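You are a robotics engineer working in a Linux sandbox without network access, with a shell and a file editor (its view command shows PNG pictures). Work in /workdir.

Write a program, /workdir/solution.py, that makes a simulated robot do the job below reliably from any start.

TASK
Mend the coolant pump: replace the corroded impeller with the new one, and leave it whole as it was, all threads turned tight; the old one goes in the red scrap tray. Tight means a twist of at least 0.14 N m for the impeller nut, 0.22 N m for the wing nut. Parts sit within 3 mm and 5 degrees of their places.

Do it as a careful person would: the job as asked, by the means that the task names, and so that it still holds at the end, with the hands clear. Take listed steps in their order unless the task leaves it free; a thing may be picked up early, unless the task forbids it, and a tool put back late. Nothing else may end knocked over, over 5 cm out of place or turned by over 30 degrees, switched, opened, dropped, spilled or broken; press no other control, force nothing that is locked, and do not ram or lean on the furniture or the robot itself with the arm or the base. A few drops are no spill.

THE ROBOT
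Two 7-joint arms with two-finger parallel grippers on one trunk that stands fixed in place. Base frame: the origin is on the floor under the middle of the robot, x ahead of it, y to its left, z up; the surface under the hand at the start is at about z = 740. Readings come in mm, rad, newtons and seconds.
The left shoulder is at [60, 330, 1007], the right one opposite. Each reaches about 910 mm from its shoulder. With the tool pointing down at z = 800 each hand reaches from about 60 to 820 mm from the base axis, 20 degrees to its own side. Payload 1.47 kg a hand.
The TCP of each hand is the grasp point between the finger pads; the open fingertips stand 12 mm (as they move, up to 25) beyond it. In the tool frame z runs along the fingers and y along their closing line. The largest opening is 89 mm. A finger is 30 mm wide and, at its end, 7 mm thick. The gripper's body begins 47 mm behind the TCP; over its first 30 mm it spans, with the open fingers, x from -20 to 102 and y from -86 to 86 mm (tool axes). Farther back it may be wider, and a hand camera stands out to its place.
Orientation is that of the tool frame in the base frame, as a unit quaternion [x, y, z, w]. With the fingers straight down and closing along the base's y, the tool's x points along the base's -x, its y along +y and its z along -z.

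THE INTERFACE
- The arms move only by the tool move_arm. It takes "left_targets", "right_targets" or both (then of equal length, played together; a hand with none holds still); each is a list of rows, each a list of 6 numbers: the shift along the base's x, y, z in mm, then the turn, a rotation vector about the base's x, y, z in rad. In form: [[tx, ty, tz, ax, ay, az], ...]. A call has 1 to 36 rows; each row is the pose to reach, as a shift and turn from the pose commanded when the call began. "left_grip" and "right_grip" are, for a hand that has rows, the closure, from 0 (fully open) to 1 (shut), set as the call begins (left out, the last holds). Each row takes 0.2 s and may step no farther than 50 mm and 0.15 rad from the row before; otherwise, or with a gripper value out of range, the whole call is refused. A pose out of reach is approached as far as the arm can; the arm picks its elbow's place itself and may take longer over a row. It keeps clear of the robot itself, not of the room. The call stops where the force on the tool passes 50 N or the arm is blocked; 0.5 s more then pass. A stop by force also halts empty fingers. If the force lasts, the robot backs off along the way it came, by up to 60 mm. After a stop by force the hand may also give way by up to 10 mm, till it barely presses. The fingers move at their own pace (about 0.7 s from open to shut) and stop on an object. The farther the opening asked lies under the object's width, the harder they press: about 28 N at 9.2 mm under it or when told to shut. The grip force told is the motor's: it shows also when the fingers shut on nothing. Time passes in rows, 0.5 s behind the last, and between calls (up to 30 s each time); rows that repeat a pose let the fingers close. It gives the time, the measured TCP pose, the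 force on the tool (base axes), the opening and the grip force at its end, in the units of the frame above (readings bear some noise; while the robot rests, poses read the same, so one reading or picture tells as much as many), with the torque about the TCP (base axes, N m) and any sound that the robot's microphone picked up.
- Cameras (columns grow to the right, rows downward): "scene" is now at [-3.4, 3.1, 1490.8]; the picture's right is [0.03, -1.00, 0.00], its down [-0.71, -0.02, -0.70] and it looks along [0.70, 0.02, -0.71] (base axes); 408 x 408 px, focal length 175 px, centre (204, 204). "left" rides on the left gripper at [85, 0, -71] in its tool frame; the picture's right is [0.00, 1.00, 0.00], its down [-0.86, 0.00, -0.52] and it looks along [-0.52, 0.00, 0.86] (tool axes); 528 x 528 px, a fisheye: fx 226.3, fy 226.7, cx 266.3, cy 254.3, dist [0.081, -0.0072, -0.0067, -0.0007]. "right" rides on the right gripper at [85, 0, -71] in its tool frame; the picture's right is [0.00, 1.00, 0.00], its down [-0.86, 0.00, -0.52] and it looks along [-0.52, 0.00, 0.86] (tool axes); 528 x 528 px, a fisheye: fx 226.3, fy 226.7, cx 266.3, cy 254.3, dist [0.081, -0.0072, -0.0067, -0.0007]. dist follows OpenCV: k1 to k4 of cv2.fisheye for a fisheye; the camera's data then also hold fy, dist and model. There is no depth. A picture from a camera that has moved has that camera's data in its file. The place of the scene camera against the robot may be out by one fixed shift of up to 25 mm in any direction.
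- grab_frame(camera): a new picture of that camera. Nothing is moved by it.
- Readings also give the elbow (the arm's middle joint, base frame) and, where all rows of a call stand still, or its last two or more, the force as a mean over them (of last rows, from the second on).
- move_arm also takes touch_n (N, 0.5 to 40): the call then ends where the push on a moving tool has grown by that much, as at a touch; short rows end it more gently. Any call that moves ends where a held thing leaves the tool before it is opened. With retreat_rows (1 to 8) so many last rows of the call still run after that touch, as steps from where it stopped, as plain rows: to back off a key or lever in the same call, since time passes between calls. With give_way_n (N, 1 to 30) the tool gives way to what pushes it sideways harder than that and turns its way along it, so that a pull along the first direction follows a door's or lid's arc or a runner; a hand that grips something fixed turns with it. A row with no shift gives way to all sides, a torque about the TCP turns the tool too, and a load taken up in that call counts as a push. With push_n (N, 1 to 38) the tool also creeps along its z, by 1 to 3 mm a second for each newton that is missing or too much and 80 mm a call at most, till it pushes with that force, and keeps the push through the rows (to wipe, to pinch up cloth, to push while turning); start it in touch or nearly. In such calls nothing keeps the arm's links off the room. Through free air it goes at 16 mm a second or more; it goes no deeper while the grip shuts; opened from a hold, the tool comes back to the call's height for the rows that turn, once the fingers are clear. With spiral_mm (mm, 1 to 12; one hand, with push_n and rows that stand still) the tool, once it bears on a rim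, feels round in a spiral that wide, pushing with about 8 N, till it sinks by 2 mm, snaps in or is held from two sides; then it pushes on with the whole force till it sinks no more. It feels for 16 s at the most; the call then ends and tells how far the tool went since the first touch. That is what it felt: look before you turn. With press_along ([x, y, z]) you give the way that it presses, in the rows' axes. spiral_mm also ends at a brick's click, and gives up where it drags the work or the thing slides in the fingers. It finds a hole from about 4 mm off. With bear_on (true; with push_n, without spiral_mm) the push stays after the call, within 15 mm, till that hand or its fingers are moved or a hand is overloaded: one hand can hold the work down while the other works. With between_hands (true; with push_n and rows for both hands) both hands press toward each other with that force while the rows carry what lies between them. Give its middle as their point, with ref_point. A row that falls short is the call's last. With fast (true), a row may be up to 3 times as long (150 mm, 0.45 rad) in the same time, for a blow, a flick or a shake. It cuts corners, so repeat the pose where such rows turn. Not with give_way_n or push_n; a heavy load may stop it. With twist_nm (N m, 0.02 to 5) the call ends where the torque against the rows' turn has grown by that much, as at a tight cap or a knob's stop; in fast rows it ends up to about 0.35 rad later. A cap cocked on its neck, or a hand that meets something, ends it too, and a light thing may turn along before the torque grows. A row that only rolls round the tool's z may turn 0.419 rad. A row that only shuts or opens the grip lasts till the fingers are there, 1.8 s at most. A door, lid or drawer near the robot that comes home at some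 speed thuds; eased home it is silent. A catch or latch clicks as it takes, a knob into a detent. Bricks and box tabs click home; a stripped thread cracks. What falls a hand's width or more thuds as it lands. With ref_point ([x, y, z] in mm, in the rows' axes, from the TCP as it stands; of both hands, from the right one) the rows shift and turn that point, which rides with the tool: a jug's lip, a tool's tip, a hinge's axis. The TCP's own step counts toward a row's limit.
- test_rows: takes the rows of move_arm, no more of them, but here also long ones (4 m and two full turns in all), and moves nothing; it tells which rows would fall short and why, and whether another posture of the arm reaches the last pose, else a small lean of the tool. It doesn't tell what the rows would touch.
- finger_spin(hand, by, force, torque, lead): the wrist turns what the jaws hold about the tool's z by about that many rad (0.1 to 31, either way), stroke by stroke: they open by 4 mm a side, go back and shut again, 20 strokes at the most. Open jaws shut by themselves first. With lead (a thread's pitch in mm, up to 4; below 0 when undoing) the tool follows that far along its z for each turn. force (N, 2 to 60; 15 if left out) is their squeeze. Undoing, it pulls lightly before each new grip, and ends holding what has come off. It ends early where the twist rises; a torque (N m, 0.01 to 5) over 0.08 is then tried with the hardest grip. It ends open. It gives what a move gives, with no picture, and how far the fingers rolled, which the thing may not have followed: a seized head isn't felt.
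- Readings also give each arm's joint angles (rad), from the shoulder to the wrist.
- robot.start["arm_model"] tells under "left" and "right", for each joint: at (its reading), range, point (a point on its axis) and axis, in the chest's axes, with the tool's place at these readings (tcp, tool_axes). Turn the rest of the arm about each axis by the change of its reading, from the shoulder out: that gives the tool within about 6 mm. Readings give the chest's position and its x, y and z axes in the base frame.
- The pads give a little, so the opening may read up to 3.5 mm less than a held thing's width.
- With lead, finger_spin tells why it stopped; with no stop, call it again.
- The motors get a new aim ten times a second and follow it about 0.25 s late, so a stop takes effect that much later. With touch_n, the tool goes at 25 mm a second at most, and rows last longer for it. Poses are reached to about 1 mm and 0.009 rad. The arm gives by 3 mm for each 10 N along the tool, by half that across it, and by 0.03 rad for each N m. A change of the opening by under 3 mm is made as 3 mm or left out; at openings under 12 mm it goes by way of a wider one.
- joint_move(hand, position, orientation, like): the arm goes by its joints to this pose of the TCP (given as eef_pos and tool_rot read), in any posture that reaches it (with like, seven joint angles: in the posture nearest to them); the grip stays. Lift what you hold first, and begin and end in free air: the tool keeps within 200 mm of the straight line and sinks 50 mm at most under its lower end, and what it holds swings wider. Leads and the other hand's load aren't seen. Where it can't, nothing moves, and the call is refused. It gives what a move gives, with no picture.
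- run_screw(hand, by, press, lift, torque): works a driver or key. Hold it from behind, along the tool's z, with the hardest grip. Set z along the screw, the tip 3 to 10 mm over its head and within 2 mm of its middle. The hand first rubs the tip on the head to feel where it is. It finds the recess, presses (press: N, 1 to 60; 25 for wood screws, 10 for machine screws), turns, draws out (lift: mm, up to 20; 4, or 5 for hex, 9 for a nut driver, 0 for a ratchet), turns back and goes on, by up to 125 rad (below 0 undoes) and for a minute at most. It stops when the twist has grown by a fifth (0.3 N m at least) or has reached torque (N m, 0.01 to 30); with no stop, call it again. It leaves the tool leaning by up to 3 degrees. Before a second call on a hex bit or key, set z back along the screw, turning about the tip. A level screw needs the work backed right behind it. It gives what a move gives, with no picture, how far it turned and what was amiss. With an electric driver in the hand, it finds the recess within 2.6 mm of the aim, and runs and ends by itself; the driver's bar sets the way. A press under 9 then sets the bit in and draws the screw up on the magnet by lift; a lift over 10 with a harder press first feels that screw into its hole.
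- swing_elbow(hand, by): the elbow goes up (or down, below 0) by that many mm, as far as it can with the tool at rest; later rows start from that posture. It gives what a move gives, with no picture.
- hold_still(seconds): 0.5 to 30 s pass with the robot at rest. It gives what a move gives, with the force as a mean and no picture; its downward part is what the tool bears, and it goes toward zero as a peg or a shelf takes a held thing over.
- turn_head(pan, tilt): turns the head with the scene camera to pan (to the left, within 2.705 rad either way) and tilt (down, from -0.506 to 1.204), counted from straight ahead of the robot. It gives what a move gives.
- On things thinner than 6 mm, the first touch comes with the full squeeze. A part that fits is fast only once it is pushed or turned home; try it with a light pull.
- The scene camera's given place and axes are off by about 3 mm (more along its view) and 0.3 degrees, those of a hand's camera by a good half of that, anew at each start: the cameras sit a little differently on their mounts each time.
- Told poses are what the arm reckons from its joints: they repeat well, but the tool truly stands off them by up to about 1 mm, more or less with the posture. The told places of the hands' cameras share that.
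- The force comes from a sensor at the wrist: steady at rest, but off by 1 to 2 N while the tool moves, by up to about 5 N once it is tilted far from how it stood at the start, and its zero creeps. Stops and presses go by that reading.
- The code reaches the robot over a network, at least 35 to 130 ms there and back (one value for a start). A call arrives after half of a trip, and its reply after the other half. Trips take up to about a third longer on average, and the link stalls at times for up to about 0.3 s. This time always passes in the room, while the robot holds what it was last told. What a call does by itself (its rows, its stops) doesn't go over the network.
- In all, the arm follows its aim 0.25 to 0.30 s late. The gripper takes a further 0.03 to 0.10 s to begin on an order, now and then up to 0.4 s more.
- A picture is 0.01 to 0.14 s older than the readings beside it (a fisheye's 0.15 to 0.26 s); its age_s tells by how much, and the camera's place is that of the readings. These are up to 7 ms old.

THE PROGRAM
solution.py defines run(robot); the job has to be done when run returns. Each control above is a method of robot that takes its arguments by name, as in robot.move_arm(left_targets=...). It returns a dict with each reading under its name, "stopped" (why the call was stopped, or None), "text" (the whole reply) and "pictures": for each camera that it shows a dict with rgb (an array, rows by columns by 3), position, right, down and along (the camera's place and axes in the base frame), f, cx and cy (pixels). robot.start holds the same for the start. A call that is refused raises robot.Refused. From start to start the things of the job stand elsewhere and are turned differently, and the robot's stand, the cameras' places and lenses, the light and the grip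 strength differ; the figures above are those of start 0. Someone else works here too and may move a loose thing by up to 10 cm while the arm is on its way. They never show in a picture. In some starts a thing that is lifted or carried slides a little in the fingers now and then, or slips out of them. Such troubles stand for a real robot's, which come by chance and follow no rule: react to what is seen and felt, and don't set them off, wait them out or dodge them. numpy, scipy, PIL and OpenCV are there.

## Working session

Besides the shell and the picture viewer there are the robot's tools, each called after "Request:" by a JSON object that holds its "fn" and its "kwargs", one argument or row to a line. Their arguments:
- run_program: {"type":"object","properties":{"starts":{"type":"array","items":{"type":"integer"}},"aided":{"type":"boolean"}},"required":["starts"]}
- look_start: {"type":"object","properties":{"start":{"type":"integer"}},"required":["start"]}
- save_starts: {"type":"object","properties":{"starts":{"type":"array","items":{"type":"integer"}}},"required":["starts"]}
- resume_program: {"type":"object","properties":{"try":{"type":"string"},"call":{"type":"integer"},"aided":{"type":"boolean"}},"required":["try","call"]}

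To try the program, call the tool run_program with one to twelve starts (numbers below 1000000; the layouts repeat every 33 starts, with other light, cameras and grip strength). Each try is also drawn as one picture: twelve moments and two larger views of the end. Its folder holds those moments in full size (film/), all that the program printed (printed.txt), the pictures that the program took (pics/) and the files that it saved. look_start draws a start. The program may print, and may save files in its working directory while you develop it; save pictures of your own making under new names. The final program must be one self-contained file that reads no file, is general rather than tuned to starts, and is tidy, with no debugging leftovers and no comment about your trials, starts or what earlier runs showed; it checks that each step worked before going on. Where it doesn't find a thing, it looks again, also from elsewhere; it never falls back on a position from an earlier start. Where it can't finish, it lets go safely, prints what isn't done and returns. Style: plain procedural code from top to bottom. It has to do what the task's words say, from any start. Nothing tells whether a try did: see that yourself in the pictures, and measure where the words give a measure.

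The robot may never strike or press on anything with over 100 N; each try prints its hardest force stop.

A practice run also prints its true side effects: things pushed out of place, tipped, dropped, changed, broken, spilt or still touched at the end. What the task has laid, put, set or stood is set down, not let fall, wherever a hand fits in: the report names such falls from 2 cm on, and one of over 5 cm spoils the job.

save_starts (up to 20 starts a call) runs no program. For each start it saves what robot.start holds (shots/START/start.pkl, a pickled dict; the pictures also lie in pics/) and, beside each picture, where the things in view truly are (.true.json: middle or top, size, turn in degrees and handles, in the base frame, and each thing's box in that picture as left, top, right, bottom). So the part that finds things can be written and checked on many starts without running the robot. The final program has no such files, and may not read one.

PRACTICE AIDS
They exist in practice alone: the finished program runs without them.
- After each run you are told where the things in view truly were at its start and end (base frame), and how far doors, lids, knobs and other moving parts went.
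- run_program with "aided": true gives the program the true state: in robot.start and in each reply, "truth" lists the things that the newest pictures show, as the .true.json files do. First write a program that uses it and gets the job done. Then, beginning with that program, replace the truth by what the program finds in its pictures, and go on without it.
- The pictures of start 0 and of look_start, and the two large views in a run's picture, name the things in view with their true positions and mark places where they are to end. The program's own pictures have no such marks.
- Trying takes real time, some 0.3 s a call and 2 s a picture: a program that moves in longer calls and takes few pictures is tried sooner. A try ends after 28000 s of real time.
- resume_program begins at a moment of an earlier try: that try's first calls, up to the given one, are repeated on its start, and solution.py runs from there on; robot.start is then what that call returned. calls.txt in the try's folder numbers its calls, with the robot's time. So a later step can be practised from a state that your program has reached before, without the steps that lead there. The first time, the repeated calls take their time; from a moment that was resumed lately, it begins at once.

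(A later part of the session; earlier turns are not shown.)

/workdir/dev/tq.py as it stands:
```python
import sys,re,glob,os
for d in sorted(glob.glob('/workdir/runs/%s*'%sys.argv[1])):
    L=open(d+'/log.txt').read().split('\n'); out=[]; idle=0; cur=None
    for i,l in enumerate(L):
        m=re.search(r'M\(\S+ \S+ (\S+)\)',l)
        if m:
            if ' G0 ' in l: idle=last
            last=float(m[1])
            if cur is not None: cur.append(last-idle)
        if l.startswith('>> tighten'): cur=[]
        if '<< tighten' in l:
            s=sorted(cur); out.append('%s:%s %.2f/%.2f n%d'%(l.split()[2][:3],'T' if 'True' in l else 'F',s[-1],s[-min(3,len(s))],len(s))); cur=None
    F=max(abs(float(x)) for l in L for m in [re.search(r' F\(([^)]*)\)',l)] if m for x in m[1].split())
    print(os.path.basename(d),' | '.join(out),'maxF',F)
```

Request:
{"fn": "run_program", "kwargs": {
  "starts": [396,403,415,416,417,418,419,420,421,422,423,424],
  "aided": true
}}

```text
start 396: the program ran to its end; ended at 989 s after 578 calls; force stops 0; side effects: none; picture: runs/046_start396/film.png
truly, at the start (base frame, mm): new impeller middle [598.0, -156.0, 753.0], turned -14.0 degrees; pump cover middle [685.0, -100.0, 837.0], turned -90.0 degrees; wing nut middle [685.0, -40.0, 836.0], turned -90.0 degrees; wing nut middle [685.0, -160.0, 836.0], turned -90.0 degrees; red scrap tray top [676.0, 54.0, 744.0], turned -49.0 degrees
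truly, at the end (base frame, mm): new impeller middle [685.0, -100.0, 818.0], turned -128.0 degrees; pump cover middle [686.0, -99.0, 837.0], turned -90.0 degrees; impeller nut middle [685.0, -100.0, 837.0], turned 167.0 degrees; wing nut middle [685.0, -40.0, 836.0], turned 93.0 degrees; wing nut middle [685.0, -160.0, 836.0], turned 101.0 degrees; corroded impeller middle [676.0, 58.0, 757.0], turned -56.0 degrees; red scrap tray top [676.0, 54.0, 744.0], turned -49.0 degrees
The cover slipped out of the fingers.
The pump is mended and the corroded impeller lies in the scrap tray.

start 403: the program ran to its end; ended at 1785 s after 1455 calls; force stops 0; side effects: none; picture: runs/046_start403/film.png
truly, at the start (base frame, mm): new impeller middle [696.0, -188.0, 753.0], turned -115.0 degrees; pump cover middle [685.0, -50.0, 837.0], turned -90.0 degrees; wing nut middle [685.0, 10.0, 836.0], turned -90.0 degrees; wing nut middle [685.0, -110.0, 836.0], turned -90.0 degrees; red scrap tray top [724.0, 101.0, 744.0], turned 53.0 degrees; scrap tray middle [724.0, 101.0, 752.0], turned 53.0 degrees
truly, at the end (base frame, mm): pump cover middle [686.0, -49.0, 837.0], turned -90.0 degrees; impeller nut middle [685.0, -50.0, 837.0], turned -157.0 degrees; wing nut middle [685.0, 10.0, 836.0], turned -85.0 degrees; wing nut middle [685.0, -110.0, 836.0], turned 102.0 degrees; corroded impeller middle [717.0, 102.0, 757.0], turned -42.0 degrees; red scrap tray top [724.0, 101.0, 744.0], turned 53.0 degrees
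The impeller nut slipped out of the fingers.
The first wing nut slipped out of the fingers.
The first wing nut slipped out of the fingers.
The pump is mended and the corroded impeller lies in the scrap tray.

start 415: the program ran to its end; ended at 1557 s after 1099 calls; force stops 0; side effects: none; picture: runs/046_start415/film.png
truly, at the start (base frame, mm): new impeller middle [515.0, 45.0, 753.0], turned 8.0 degrees; pump cover middle [685.0, 50.0, 837.0], turned -90.0 degrees; wing nut middle [685.0, 110.0, 836.0], turned -90.0 degrees; wing nut middle [685.0, -10.0, 836.0], turned -90.0 degrees; red scrap tray top [770.0, 280.0, 744.0], turned -90.0 degrees
truly, at the end (base frame, mm): pump cover middle [686.0, 50.0, 837.0], turned -90.0 degrees; impeller nut middle [685.0, 50.0, 837.0], turned 87.0 degrees; wing nut middle [685.0, 110.0, 836.0], turned 103.0 degrees; wing nut middle [685.0, -10.0, 836.0], turned -77.0 degrees; corroded impeller middle [776.0, 275.0, 757.0], turned -27.0 degrees; red scrap tray top [770.0, 280.0, 744.0], turned -90.0 degrees
The new impeller slipped out of the fingers.
The impeller nut slipped out of the fingers.
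The second wing nut slipped out of the fingers.
The pump is mended and the corroded impeller lies in the scrap tray.

start 416: the program ran to its end; ended at 950 s after 553 calls; force stops 0; side effects: none; picture: runs/046_start416/film.png
truly, at the start (base frame, mm): new impeller middle [468.0, 1.0, 753.0], turned -94.0 degrees; pump cover middle [585.0, 100.0, 837.0], turned -90.0 degrees; wing nut middle [585.0, 160.0, 836.0], turned -90.0 degrees; wing nut middle [585.0, 40.0, 836.0], turned -90.0 degrees; red scrap tray top [670.0, 330.0, 744.0], turned -90.0 degrees; scrap tray middle [670.0, 330.0, 752.0], turned -90.0 degrees; leaflet middle [817.0, 16.0, 873.0], turned -108.0 degrees
truly, at the end (base frame, mm): pump cover middle [585.0, 100.0, 837.0], turned -90.0 degrees; impeller nut middle [585.0, 100.0, 837.0], turned -178.0 degrees; wing nut middle [585.0, 160.0, 836.0], turned 98.0 degrees; wing nut middle [585.0, 40.0, 836.0], turned 100.0 degrees; corroded impeller middle [673.0, 332.0, 757.0], turned 47.0 degrees; red scrap tray top [670.0, 330.0, 744.0], turned -90.0 degrees; scrap tray middle [670.0, 330.0, 752.0], turned -90.0 degrees
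The corroded impeller slipped out of the fingers.
The pump is mended and the corroded impeller lies in the scrap tray.

start 417: the program ran to its end; ended at 1029 s after 600 calls; force stops 0; side effects: none; picture: runs/046_start417/film.png
truly, at the start (base frame, mm): new impeller middle [725.0, -239.0, 753.0], turned 136.0 degrees; pump cover middle [635.0, 0.0, 837.0], turned -90.0 degrees; wing nut middle [635.0, 60.0, 836.0], turned -90.0 degrees; wing nut middle [635.0, -60.0, 836.0], turned -90.0 degrees; red scrap tray top [720.0, 230.0, 744.0], turned -90.0 degrees
truly, at the end (base frame, mm): pump cover middle [636.0, 0.0, 837.0], turned -90.0 degrees; impeller nut middle [635.0, 0.0, 837.0], turned -174.0 degrees; wing nut middle [635.0, 60.0, 836.0], turned 91.0 degrees; wing nut middle [635.0, -60.0, 836.0], turned 102.0 degrees; corroded impeller middle [721.0, 229.0, 757.0], turned -93.0 degrees; red scrap tray top [720.0, 230.0, 744.0], turned -90.0 degrees
The pump is mended and the corroded impeller lies in the scrap tray.

start 418: the program ran to its end; ended at 928 s after 520 calls; force stops 0; side effects: none; picture: runs/046_start418/film.png
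truly, at the start (base frame, mm): new impeller middle [557.0, -139.0, 753.0], turned 5.0 degrees; pump cover middle [635.0, -50.0, 837.0], turned -90.0 degrees; wing nut middle [635.0, 10.0, 836.0], turned -90.0 degrees; wing nut middle [635.0, -110.0, 836.0], turned -90.0 degrees; red scrap tray top [605.0, 104.0, 744.0], turned 65.0 degrees; scrap tray middle [605.0, 104.0, 752.0], turned 65.0 degrees
truly, at the end (base frame, mm): new impeller middle [635.0, -50.0, 818.0], turned 38.0 degrees; pump cover middle [635.0, -49.0, 837.0], turned -90.0 degrees; impeller nut middle [635.0, -50.0, 837.0], turned 166.0 degrees; wing nut middle [635.0, 10.0, 836.0], turned -22.0 degrees; wing nut middle [635.0, -110.0, 836.0], turned 100.0 degrees; corroded impeller middle [606.0, 105.0, 757.0], turned 47.0 degrees; red scrap tray top [605.0, 104.0, 744.0], turned 65.0 degrees
The pump is mended and the corroded impeller lies in the scrap tray.

start 419: the program ran to its end; ended at 912 s after 517 calls; force stops 0; side effects: none; picture: runs/046_start419/film.png
truly, at the start (base frame, mm): new impeller middle [448.0, -62.0, 753.0], turned -163.0 degrees; pump cover middle [585.0, -50.0, 837.0], turned -90.0 degrees; wing nut middle [585.0, 10.0, 836.0], turned -90.0 degrees; wing nut middle [585.0, -110.0, 836.0], turned -90.0 degrees; red scrap tray top [616.0, 94.0, 744.0], turned -178.0 degrees; scrap tray middle [616.0, 94.0, 752.0], turned -178.0 degrees
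truly, at the end (base frame, mm): new impeller middle [585.0, -50.0, 818.0], turned -11.0 degrees; pump cover middle [586.0, -50.0, 837.0], turned -90.0 degrees; impeller nut middle [585.0, -50.0, 837.0], turned 159.0 degrees; wing nut middle [585.0, 10.0, 836.0], turned 95.0 degrees; wing nut middle [585.0, -110.0, 836.0], turned 101.0 degrees; corroded impeller middle [611.0, 95.0, 757.0], turned 18.0 degrees; red scrap tray top [616.0, 94.0, 744.0], turned -178.0 degrees
The pump is mended and the corroded impeller lies in the scrap tray.

start 420: the program ran to its end; ended at 1029 s after 615 calls; force stops 0; side effects: none; picture: runs/046_start420/film.png
truly, at the start (base frame, mm): new impeller middle [614.0, -96.0, 753.0], turned -65.0 degrees; pump cover middle [635.0, 50.0, 837.0], turned -90.0 degrees; wing nut middle [635.0, 110.0, 836.0], turned -90.0 degrees; wing nut middle [635.0, -10.0, 836.0], turned -90.0 degrees; red scrap tray top [720.0, 280.0, 744.0], turned -90.0 degrees
truly, at the end (base frame, mm): pump cover middle [635.0, 51.0, 837.0], turned -90.0 degrees; impeller nut middle [635.0, 50.0, 837.0], turned 145.0 degrees; wing nut middle [635.0, 110.0, 836.0], turned 95.0 degrees; wing nut middle [635.0, -10.0, 836.0], turned 103.0 degrees; corroded impeller middle [720.0, 284.0, 757.0], turned -98.0 degrees; red scrap tray top [720.0, 280.0, 744.0], turned -90.0 degrees
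The cover slipped out of the fingers.
The pump is mended and the corroded impeller lies in the scrap tray.

start 421: the program ran to its end; ended at 876 s after 511 calls; force stops 0; side effects: none; picture: runs/046_start421/film.png
truly, at the start (base frame, mm): new impeller middle [610.0, 201.0, 753.0], turned -157.0 degrees; pump cover middle [635.0, 100.0, 837.0], turned -90.0 degrees; wing nut middle [635.0, 160.0, 836.0], turned -90.0 degrees; wing nut middle [635.0, 40.0, 836.0], turned -90.0 degrees; red scrap tray top [720.0, 330.0, 744.0], turned -90.0 degrees
truly, at the end (base frame, mm): pump cover middle [635.0, 100.0, 837.0], turned -90.0 degrees; impeller nut middle [635.0, 100.0, 837.0], turned -179.0 degrees; wing nut middle [635.0, 160.0, 836.0], turned 72.0 degrees; wing nut middle [635.0, 40.0, 836.0], turned 101.0 degrees; corroded impeller middle [727.0, 327.0, 757.0], turned -93.0 degrees; red scrap tray top [720.0, 330.0, 744.0], turned -90.0 degrees
The pump is mended and the corroded impeller lies in the scrap tray.

start 422: the program ran to its end; ended at 952 s after 553 calls; force stops 0; side effects: none; picture: runs/046_start422/film.png
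truly, at the start (base frame, mm): new impeller middle [737.0, -19.0, 753.0], turned 29.0 degrees; pump cover middle [635.0, -100.0, 837.0], turned -90.0 degrees; wing nut middle [635.0, -40.0, 836.0], turned -90.0 degrees; wing nut middle [635.0, -160.0, 836.0], turned -90.0 degrees; red scrap tray top [720.0, 130.0, 744.0], turned -90.0 degrees; scrap tray middle [720.0, 130.0, 752.0], turned -90.0 degrees
truly, at the end (base frame, mm): pump cover middle [636.0, -100.0, 837.0], turned -90.0 degrees; impeller nut middle [635.0, -100.0, 837.0], turned 178.0 degrees; wing nut middle [635.0, -40.0, 836.0], turned 25.0 degrees; wing nut middle [635.0, -160.0, 836.0], turned 102.0 degrees; corroded impeller middle [723.0, 131.0, 757.0], turned -121.0 degrees; red scrap tray top [720.0, 130.0, 744.0], turned -90.0 degrees
The corroded impeller slipped out of the fingers.
The pump is mended and the corroded impeller lies in the scrap tray.

start 423: the program ran to its end; ended at 905 s after 531 calls; force stops 0; side effects: none; picture: runs/046_start423/film.png
truly, at the start (base frame, mm): new impeller middle [625.0, -176.0, 753.0], turned -65.0 degrees; pump cover middle [635.0, 100.0, 837.0], turned -90.0 degrees; wing nut middle [635.0, 160.0, 836.0], turned -90.0 degrees; wing nut middle [635.0, 40.0, 836.0], turned -90.0 degrees; red scrap tray top [625.0, 250.0, 744.0], turned -4.0 degrees; scrap tray middle [625.0, 250.0, 752.0], turned -4.0 degrees
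truly, at the end (base frame, mm): pump cover middle [635.0, 101.0, 837.0], turned -90.0 degrees; impeller nut middle [635.0, 100.0, 837.0], turned -175.0 degrees; wing nut middle [635.0, 160.0, 836.0], turned 94.0 degrees; wing nut middle [635.0, 40.0, 836.0], turned 99.0 degrees; corroded impeller middle [624.0, 248.0, 757.0], turned 41.0 degrees; red scrap tray top [625.0, 250.0, 744.0], turned -5.0 degrees; scrap tray middle [625.0, 250.0, 752.0], turned -5.0 degrees
The pump is mended and the corroded impeller lies in the scrap tray.

start 424: the program ran to its end; ended at 979 s after 562 calls; force stops 0; side effects: none; picture: runs/046_start424/film.png
truly, at the start (base frame, mm): new impeller middle [674.0, 0.0, 753.0], turned 177.0 degrees; pump cover middle [585.0, -50.0, 837.0], turned -90.0 degrees; impeller nut middle [585.0, -50.0, 837.0], turned -90.0 degrees; wing nut middle [585.0, 10.0, 836.0], turned -90.0 degrees; wing nut middle [585.0, -110.0, 836.0], turned -90.0 degrees; red scrap tray top [670.0, 180.0, 744.0], turned -90.0 degrees
truly, at the end (base frame, mm): pump cover middle [586.0, -49.0, 837.0], turned -90.0 degrees; impeller nut middle [585.0, -50.0, 837.0], turned 175.0 degrees; wing nut middle [585.0, 10.0, 836.0], turned 93.0 degrees; wing nut middle [585.0, -110.0, 836.0], turned 105.0 degrees; corroded impeller middle [671.0, 182.0, 757.0], turned -131.0 degrees; red scrap tray top [670.0, 180.0, 744.0], turned -90.0 degrees
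The pump is mended and the corroded impeller lies in the scrap tray.
```

```bash
cd /workdir && ls && wc -l sol.py solution.py && diff sol.py dev/sol_v8.py && echo same && python3 dev/tq.py 046
```

```text
dev
log.txt
pics
runs
shots
sol.py
solution.py
start0
tmp
  1532 sol.py
  1619 solution.py
  3151 total
same
046_start396 imp:T 0.23/0.18 n12 | sec:T 0.43/0.32 n10 | fir:T 0.38/0.30 n15 maxF 8.6
046_start403 imp:T 0.22/0.20 n10 | sec:T 0.38/0.24 n11 | fir:T 0.37/0.21 n14 maxF 12.2
046_start415 imp:T 0.20/0.19 n12 | fir:T 0.37/0.26 n11 | sec:T 0.40/0.26 n10 maxF 10.6
046_start416 imp:T 0.20/0.19 n12 | sec:T 0.50/0.33 n12 | fir:T 0.37/0.22 n12 maxF 9.8
046_start417 imp:T 0.20/0.16 n16 | sec:T 0.42/0.25 n11 | fir:T 0.52/0.32 n15 maxF 13.9
046_start418 imp:T 0.20/0.17 n12 | sec:T 0.47/0.26 n12 | fir:T 0.41/0.24 n13 maxF 9.0
046_start419 imp:T 0.18/0.17 n10 | sec:T 0.44/0.29 n11 | fir:T 0.42/0.27 n15 maxF 9.3
046_start420 imp:T 0.22/0.19 n10 | sec:T 0.40/0.18 n10 | fir:T 0.40/0.27 n14 maxF 8.5
046_start421 imp:T 0.22/0.21 n10 | sec:T 0.37/0.30 n11 | fir:T 0.41/0.23 n11 maxF 7.9
046_start422 imp:T 0.23/0.18 n10 | sec:T 0.42/0.27 n11 | fir:T 0.37/0.24 n12 maxF 7.6
046_start423 imp:T 0.23/0.18 n12 | sec:T 0.46/0.36 n12 | fir:T 0.38/0.26 n15 maxF 10.6
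046_start424 imp:T 0.23/0.21 n10 | sec:T 0.42/0.23 n10 | fir:T 0.40/0.29 n16 maxF 8.0
```

```bash
cd /workdir && sed -n 1,420p sol.py
```

```text
"""Mend the coolant pump: take it apart, swap the impeller and build it up again.

Lengths are in mm, angles in rad, places in the base frame. A pose of a hand is
[x, y, z, yaw, tilt]: at yaw 0 its camera is on the robot's side, and a tilt raises the camera.
"""
import re
from contextlib import suppress
from itertools import islice, product
from types import SimpleNamespace as Record

import cv2
import numpy as np
from scipy.optimize import least_squares
from scipy.spatial.transform import Rotation

PI = np.pi
TABLE = 740.0                   # height of the bench
TRAY = 744.0                    # height of the scrap tray's floor
FLANGE = 819.0                  # height of the pump's gasket
CARRY = 900.0                   # TCP height at which a held part clears the pump
ALOFT = 970.0                   # TCP height from which the arm may move by its joints
HOVER = 45.0                    # height over a grip from which the hand looks and feels its way down
STUD = 60.0                     # from the pump's axis to each stud
BASE = np.array([65.0, 55.0])   # half the length and width of the pump's base plate
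PITCH = 1.25                    # of all three threads
FINGERTIP = 25.0                # how far the fingertips stand beyond the TCP
FULL_GAP = 88.9
CAMERA_OUT = 85.0               # from the TCP to the hand's camera, across the tool
STRETCH = 638.0                 # longest comfortable way from shoulder to wrist
ROLL_RANGE = (0.35, 5.1)        # yaw that the wrist allows, counted towards the arm's own side
YAWS = np.outer([-1, 1], np.arange(*ROLL_RANGE, 0.13)).ravel()
TILTS = (0.0, 0.17, 0.26, 0.35, 0.44)         # for reaching far
POSTURE = [0.2, -0.6, -0.3, 2.3, -0.2, 1.5, 0.0]        # joint angles of an arm at rest
STEEPEST = 1.1                  # tilt at which the wrist still clears the bench
ALL_ROUND = ((PI, CAMERA_OUT), (PI / 2, 0), (3 * PI / 2, 0), (PI, 0))       # yaw and offset of four views
HUES = {'red': (-0.2, 0.13, 0.45, 0.35, np.inf),        # range of hue, least saturation, range of red
        'brown': (0.16, 0.36, 0.35, 0.1, np.inf),
        'dark brown': (0.16, 0.36, 0.35, 0.1, 0.62),    # tells the corroded impeller from the gasket
        'orange': (0.36, 0.57, 0.38, 0.3, np.inf),
        'brass': (0.55, 0.85, 0.24, 0.25, np.inf)}

job = Record()


class Unfinished(Exception):
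    """The job cannot be taken further."""


class OutOfReach(Unfinished):
    """An arm cannot get to a pose."""


class Jolted(Unfinished):
    """A move was stopped by a force that it did not expect."""


class Missing(Unfinished):
    """A part is not found standing where it is looked or felt for."""


class Dropped(Exception):
    """The held part has left the fingers."""


# ---------------------------------------------------------------- geometry

def unit(angle):
    return np.array([np.cos(angle), np.sin(angle)])


def turned(vector, angle):
    return vector[0] * unit(angle) + vector[1] * unit(angle + PI / 2)


def bearing(vector):
    return np.arctan2(vector[1], vector[0])


def wrapped(angle, period=2 * PI):
    return (angle + period / 2) % period - period / 2


def distance(a, b):
    return np.linalg.norm(np.subtract(a, b), axis=-1)


def orientation(yaw, tilt):
    return Rotation.from_euler('ZY', [yaw, tilt]) * Rotation.from_quat([0, 1, 0, 0])


def circle(radius, height, sign, at=0.0):
    """Edge points (x, y, height, direction of growing brightness); sign 1 is a dark hole."""
    c, s = unit(np.arange(32) * PI / 16)
    return np.c_[at + radius * c, radius * s, np.full(32, height), sign * c, sign * s]


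def drum(radius, *heights):
    return np.array([[*radius * unit(k * PI / 8), z] for k in range(16) for z in heights])


def wing_blade(side):
    corners = ((6, 1.5), (15, 8), (18, 15), (16, 20), (11, 20), (6, 10))
    return np.array([(x, side * out, z) for out, z in corners for x in (-2.25, 2.25)])


def cover_outline():
    """Edge points along the four straight sides of the cover's plate."""
    points = []
    for flip in ((1, 1), (1, -1), (-1, 1), (-1, -1)):
        normal = unit(np.arccos(28 / STUD)) * flip
        side = np.linspace(41 * normal, 13 * normal + [STUD * flip[0], 0], 10)[:-1]
        points += [[*point, 7, *-normal] for point in side]
    return np.array(points)


COVER_OUTLINE = cover_outline()
COVER_HOLES = np.vstack([circle(4.5, 7, 1, at) for at in (-STUD, STUD)])


def make_part(name, **features):
    """A part's record.

    width: of what the fingers grip; gap: their opening to clear it; span: the same, however it lies;
    grip: TCP height over its foot;
    seat: height of its foot on the pump; entry: TCP height at which it meets its stud or shaft;
    posts: (place along its axis, radius, height) of its bulk; room: free radius it needs on the bench;
    blob: tone, edges and blur by which it is found from afar; bore: tone and edges of its hole.
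    Nuts also have solids: their convex pieces; waist: the height at which they are widest;
    rests: (lean, roll) in which they can lie; snug and tight: torques.
    """
    return Record(**{'name': name, 'xy': None, 'yaw': 0.0, 'foot': TABLE, 'solids': None, 'strokes': 0, **features})


def make_parts():
    wing = dict(width=16, gap=50, span=48, grip=27, seat=826, entry=861, posts=[(0, 18, 20)], room=45,
                blob=('pale', circle(4.2, 11, 1), 0), bore=('pale', circle(4.2, 11, 1)), snug=0.12, tight=0.36,
                solids=[drum(7.8, 0, 11), drum(4.1, 0), drum(4.1, 11), wing_blade(1), wing_blade(-1)], waist=15,
                rests=[(0, 0), (PI / 2, 0.35), (PI / 2, -0.35), (2.11, 0), (PI, 0)])
    impeller = dict(width=19, gap=36, span=80, grip=39, seat=805, entry=877, posts=[(0, 29, 13), (0, 10, 25)], room=55,
                    bore=('bright', circle(4.2, 25, 1)))
    job.wings = [make_part(f'{which} wing nut', **wing) for which in ('first', 'second')]
    job.old = make_part('corroded impeller', blob=('brown', circle(27, 6, -1), 5), **impeller)
    job.new = make_part('new impeller', blob=('orange', circle(27, 6, -1), 5), **impeller)
    job.nut = make_part('impeller nut', width=20, gap=36, span=34, grip=28, seat=830, entry=866,
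                        posts=[(0, 10, 14)], room=40, snug=0.08, tight=0.15,
                        blob=('brass', circle(10, 9, -1), 3), bore=('bright', circle(4.2, 14, 1)),
                        solids=[drum(10, 2, 14), drum(7, 0, 2), drum(4.1, 0), drum(4.1, 14)], waist=7,
                        rests=[(0, 0), (PI / 2, 0)])
    job.cover = make_part('cover', width=36, gap=56, span=60, grip=38, seat=FLANGE, entry=875, room=90,
                          posts=[(0, 18, 36), (0, 41, 7), (-30, 27, 7), (30, 27, 7), (-STUD, 13, 7), (STUD, 13, 7)],
                          blob=('pale', circle(13, 36, 1), 0), bore=('pale', circle(13, 36, 1)))
    job.parts = [*job.wings, job.cover, job.nut, job.old, job.new]


# ---------------------------------------------------------------- readings and motion

def reading(arm, name):
    return np.array(job.reply[f'{arm.name}_{name}'], float)


def place(arm):
    return reading(arm, 'eef_pos') - arm.bias


def attitude(arm):
    return Rotation.from_quat(reading(arm, 'tool_rot'))


def heading(arm, near):
    """The measured yaw, on the turn nearest to the given one."""
    across = attitude(arm).apply([0, 1, 0])
    return near + wrapped(np.arctan2(-across[0], across[1]) - near)


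def push(arm):
    """Upward force on the tool since the fingers last closed; below 0 when it pulls."""
    return reading(arm, 'ft_force')[2] - arm.idle_force


def twist(arm):
    """Torque against a tightening turn since the fingers last closed."""
    return reading(arm, 'moment')[2] - arm.idle_torque


def send(arm, rows, gap=None, **stops):
    """Play rows; tells whether a touch or a twist ended them."""
    order = {f'{arm.name}_targets': np.asarray(rows, float).tolist(), **stops}
    if gap is not None:
        order[f'{arm.name}_grip'] = 1 - gap / FULL_GAP
    job.reply = job.robot.move_arm(**order)
    return job.reply['stopped']


def falls_short(reply):
    shortfall = re.search(r'short by ([\d.]+) mm and ([\d.]+) rad', reply['text'])
    return shortfall is not None and (float(shortfall[1]) > 2 or float(shortfall[2]) > 0.03)


def rows_to(arm, poses):
    """Rows from the present pose to these; a turn of over half a circle keeps its sense."""
    rows, back = [], orientation(*arm.pose[3:]).inv()
    for pose in poses:
        turn, roll = (orientation(*pose[3:]) * back).as_rotvec(), pose[3] - arm.pose[3]
        if abs(roll) > 2 and turn[2] * roll < 0:
            turn *= 1 - 2 * PI / np.linalg.norm(turn)
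        rows.append([*map(float, np.r_[pose[:3] - arm.pose[:3], turn])])
    return rows


def move(arm, xy=None, z=None, yaw=None, tilt=None, gap=None, step=40.0, turn=0.41, rest=0, **stops):
    """Set the fingers, then go straight to a pose. Tells whether a touch or twist asked for ended it."""
    start, goal = arm.pose, arm.pose.copy()
    for where, value in ((slice(2), xy), (2, z), (3, yaw), (4, tilt)):
        if value is not None:
            goal[where] = value
    span = goal - start
    if start[4] or goal[4]:
        turn = min(turn, 0.14)
    count = int(np.ceil(max(np.linalg.norm(span[:3]) / step, np.hypot(*span[3:]) / turn)))
    count = min(count, 33)
    shares = [0] * (gap is not None or not count) + [k / count for k in range(1, count + 1)] + [1] * rest
    why = send(arm, rows_to(arm, [start + span * k for k in shares]), gap, **stops) or ''
    arm.pose, felt = goal, 'asked' in why
    if not why and not falls_short(job.reply):
        return False
    if felt and 'touch_n' in stops:
        arm.pose[:3] = start[:3] + span[:3] * ((place(arm) - start[:3]) @ span[:3]) / (span[:3] @ span[:3])
    else:
        arm.pose[:3] = place(arm)
    if span[3]:
        arm.pose[3] = heading(arm, start[3] + span[3] / 2)
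    if 'left the tool' in why:
        raise Dropped
    if not why:
        raise OutOfReach(f'the {arm.name} arm falls short')
    if not felt:
        raise Jolted(f'the {arm.name} hand was stopped: {why}')
    return True


def settle(arm, tries=1):
    """In free air, take out what the hand stands off the pose that it is meant to have."""
    for _ in range(tries):
        shift = arm.pose[:3] - place(arm)
        lean = (orientation(*arm.pose[3:]) * attitude(arm).inv()).as_rotvec()
        if max(np.linalg.norm(shift[:2]), abs(shift[2]) / 1.5) < 0.9 and np.linalg.norm(lean) < 0.008:
            return
        count = int(max(np.linalg.norm(shift) / 30, np.linalg.norm(lean) / 0.1)) + 1
        rows = np.linspace(0, np.r_[shift, lean], count + 1)[1:]
        send(arm, [*rows, rows[-1]])


def wring(arm, *pose, **options):
    """Turn a part on its stud or shaft as in move; if it catches, the stroke ends there."""
    try:
        return move(arm, *pose, **options)
    except Jolted:
        job.jolts += 1
        if job.jolts > 3:
            raise
        settle(arm)
        return False


def close(arm):
    """Shut the fingers; tells the width that they stop at."""
    arm.idle_force, arm.idle_torque = reading(arm, 'ft_force')[2], reading(arm, 'moment')[2]
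    move(arm, gap=0)
    return reading(arm, 'finger_gap')


def holds(arm, part):
    return abs(reading(arm, 'finger_gap') - part.width) < 3.5


def check_load(arm):
    if reading(arm, 'finger_gap') < 2.5:
        raise Dropped


def withdraw(arm):
    """Go up, then by the joints to the resting place, with the elbow high and the wrist in the middle of its range."""
    with suppress(OutOfReach):
        if arm.pose[2] < CARRY - 1:
            move(arm, z=CARRY)
        if arm.pose[2] < ALOFT - 1:
            move(arm, within_reach(arm, arm.pose[:2], ALOFT), ALOFT)
    try:
        for _ in range(2):
            job.reply = job.robot.joint_move(hand=arm.name, position=arm.rest.tolist(), like=POSTURE,
                                             orientation=orientation(PI, 0).as_quat().tolist())
            if not job.reply['stopped']:
                break
        else:
            raise Jolted(f'the {arm.name} arm does not get to its resting place')
        arm.pose = np.r_[place(arm), arm.side * PI, 0.0]
    except job.robot.Refused:
        move(arm, arm.rest[:2], arm.rest[2], arm.side * PI, 0.0)


def rise(arm):
    """Go up to the carrying height; a steep tilt has bent the wrist the other way, which is undone."""
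    if arm.pose[4] > TILTS[-1]:
        withdraw(arm)
    elif arm.pose[2] < CARRY - 1:
        move(arm, z=CARRY)


def in_reach(arm, poses):
    """Whether the arm can go through these poses, without moving it."""
    way = [arm.pose]
    for pose in poses:
        way += [*np.linspace(way[-1], pose, int(abs(pose[3] - way[-1][3]) / 1.5) + 2)[1:]]
    return not falls_short(job.robot.test_rows(**{f'{arm.name}_targets': rows_to(arm, way)}))


def route(arm, goal):
    """The corners of a way over the top of everything, turning at the end that is nearer to the robot.

    The arm must also be able to sink from the goal and rise again; if it cannot, it tries from its resting posture.
    """
    for afresh in (False, True):
        if afresh:
            withdraw(arm)
        start = np.r_[arm.pose[:2], max(arm.pose[2], CARRY), arm.pose[3:]]
        end = np.r_[goal[:2], max(goal[2], CARRY), goal[3:]]
        corner = np.r_[start[:3], end[3:]] if end[0] > start[0] else np.r_[end[:3], start[3:]]
        if in_reach(arm, [start, corner, end, goal - [0, 0, HOVER, 0, 0], end]):
            return [start, corner, end]
    arm.no_go.append(goal)
    raise OutOfReach(f'the {arm.name} arm does not reach far enough')


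def travel(arm, xy, z, yaw, tilt=0.0, gap=None):
    """Go to a pose by way of the carrying height; the other arm makes room."""
    if job.active not in (None, arm):
        withdraw(job.active)
    job.active, goal = arm, np.r_[xy, z, yaw, tilt]
    if distance(xy, arm.pose[:2]) > 8 or np.abs(arm.pose[3:] - goal[3:]).max() > 0.15:
        corners = route(arm, goal)
        for corner in corners:
            if distance(corner[:3], arm.pose[:3]) > 1 or np.abs(corner[3:] - arm.pose[3:]).max() > 0.01:
                move(arm, corner[:2], *corner[2:], gap=None if corner is corners[0] else gap)
                gap = gap if corner is corners[0] else None
        if distance(place(arm), arm.pose[:3]) > 4:
            settle(arm, 2)
    move(arm, xy, z, yaw, tilt, gap, rest=1)
    settle(arm)


def make_arm(name, side):
    """An arm's record; the arm goes to its resting place."""
    arm = Record(name=name, side=side, shoulder=np.array([60, 330 * side, 1007.0]), bias=np.zeros(3), held=None,
                 rest=np.array([330, 380 * side, 1030.0]), idle_force=0.0, idle_torque=0.0, calibrated=False,
                 no_go=[])
    start = job.robot.start
    camera, to_tool = start['pictures'][name], Rotation.from_quat(start[f'{name}_tool_rot']).inv()
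    arm.lens = to_tool.apply(np.subtract(camera['position'], start[f'{name}_eef_pos']))
    arm.lens_axes = to_tool.apply([camera[axis] for axis in ('right', 'down', 'along')])
    arm.pose = np.r_[place(arm), heading(arm, side * (PI + reading(arm, 'joint angles')[6])), 0.0]
    withdraw(arm)
    return arm


# ---------------------------------------------------------------- pictures

def look(arm):
    """A picture of the hand's camera, placed by the tool's pose, with the bench's grey scaled to 1."""
    view = Record(**job.robot.grab_frame(camera=arm.name)['pictures'][arm.name], tones={})
    view.position, view.axes = place(arm) + attitude(arm).apply(arm.lens), attitude(arm).apply(arm.lens_axes)
    rgb = cv2.GaussianBlur(np.asarray(view.rgb, 'f4'), (0, 0), 0.6)
    pixels = rgb[60:270:3, 100:430:3].reshape(-1, 3)
    grey = pixels[(np.ptp(pixels, axis=1) < 0.25 * pixels.max(1)) & (pixels.max(1) > 40)]
    view.rgb = rgb / np.median(grey if len(grey) > 200 else pixels + 1, axis=0)
    return view


def tone(view, name):
    """The picture as one channel: its darkest, its brightest, or a mask of one colour."""
    if name not in view.tones:
        if name in HUES:
            r, g, b = cv2.split(cv2.GaussianBlur(view.rgb, (0, 0), 0.9))
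            low, high, saturation, dim, bright = HUES[name]
            hue = (g - b) / (np.abs(r - b) + 0.02)
            mask = (low < hue) & (hue < high) & (r - b > saturation * (r + 0.05)) & (dim < r) & (r < bright)
            view.tones[name] = cv2.GaussianBlur(mask.astype('f4'), (0, 0), 1.2)
        else:
            view.tones[name] = view.rgb.min(2) if name == 'pale' else view.rgb.max(2)
    return view.tones[name]


def project(view, points):
    x, y, z = np.moveaxis((points - view.position) @ view.axes.T, -1, 0)
    r = np.hypot(x, y) + 1e-9
    angle = np.arctan2(r, z)
    scale = angle * np.polyval([*view.dist[::-1], 1], angle * angle) / r
    return (view.cx + view.f * scale * x).astype('f4'), (view.cy + view.fy * scale * y).astype('f4')


def sample(view, name, points):
    return cv2.remap(tone(view, name), *project(view, points), cv2.INTER_LINEAR)


def at_height(xy, z):
    return np.concatenate([xy, np.broadcast_to(z, xy.shape[:-1])[..., None]], axis=-1)


def contrast(view, name, edges, poses, z, blur):
    """How well each pose (x, y, yaw) of a set of edges fits the picture, from -1 to 1."""
    scores = []
    for some in np.array_split(poses, len(poses) // 4000 + 1):
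        c, s = unit(some[:, 2:])
        sides = []
        for shift in (blur, -blur):
            x, y = (edges[:, :2] + shift * edges[:, 3:]).T
            xy = some[:, None, :2] + np.dstack([c * x - s * y, s * x + c * y])
            sides.append(sample(view, name, at_height(xy, z + edges[:, 2])))
        if name in HUES:
            scores.append((sides[0] - sides[1]).mean(1))
        else:
```

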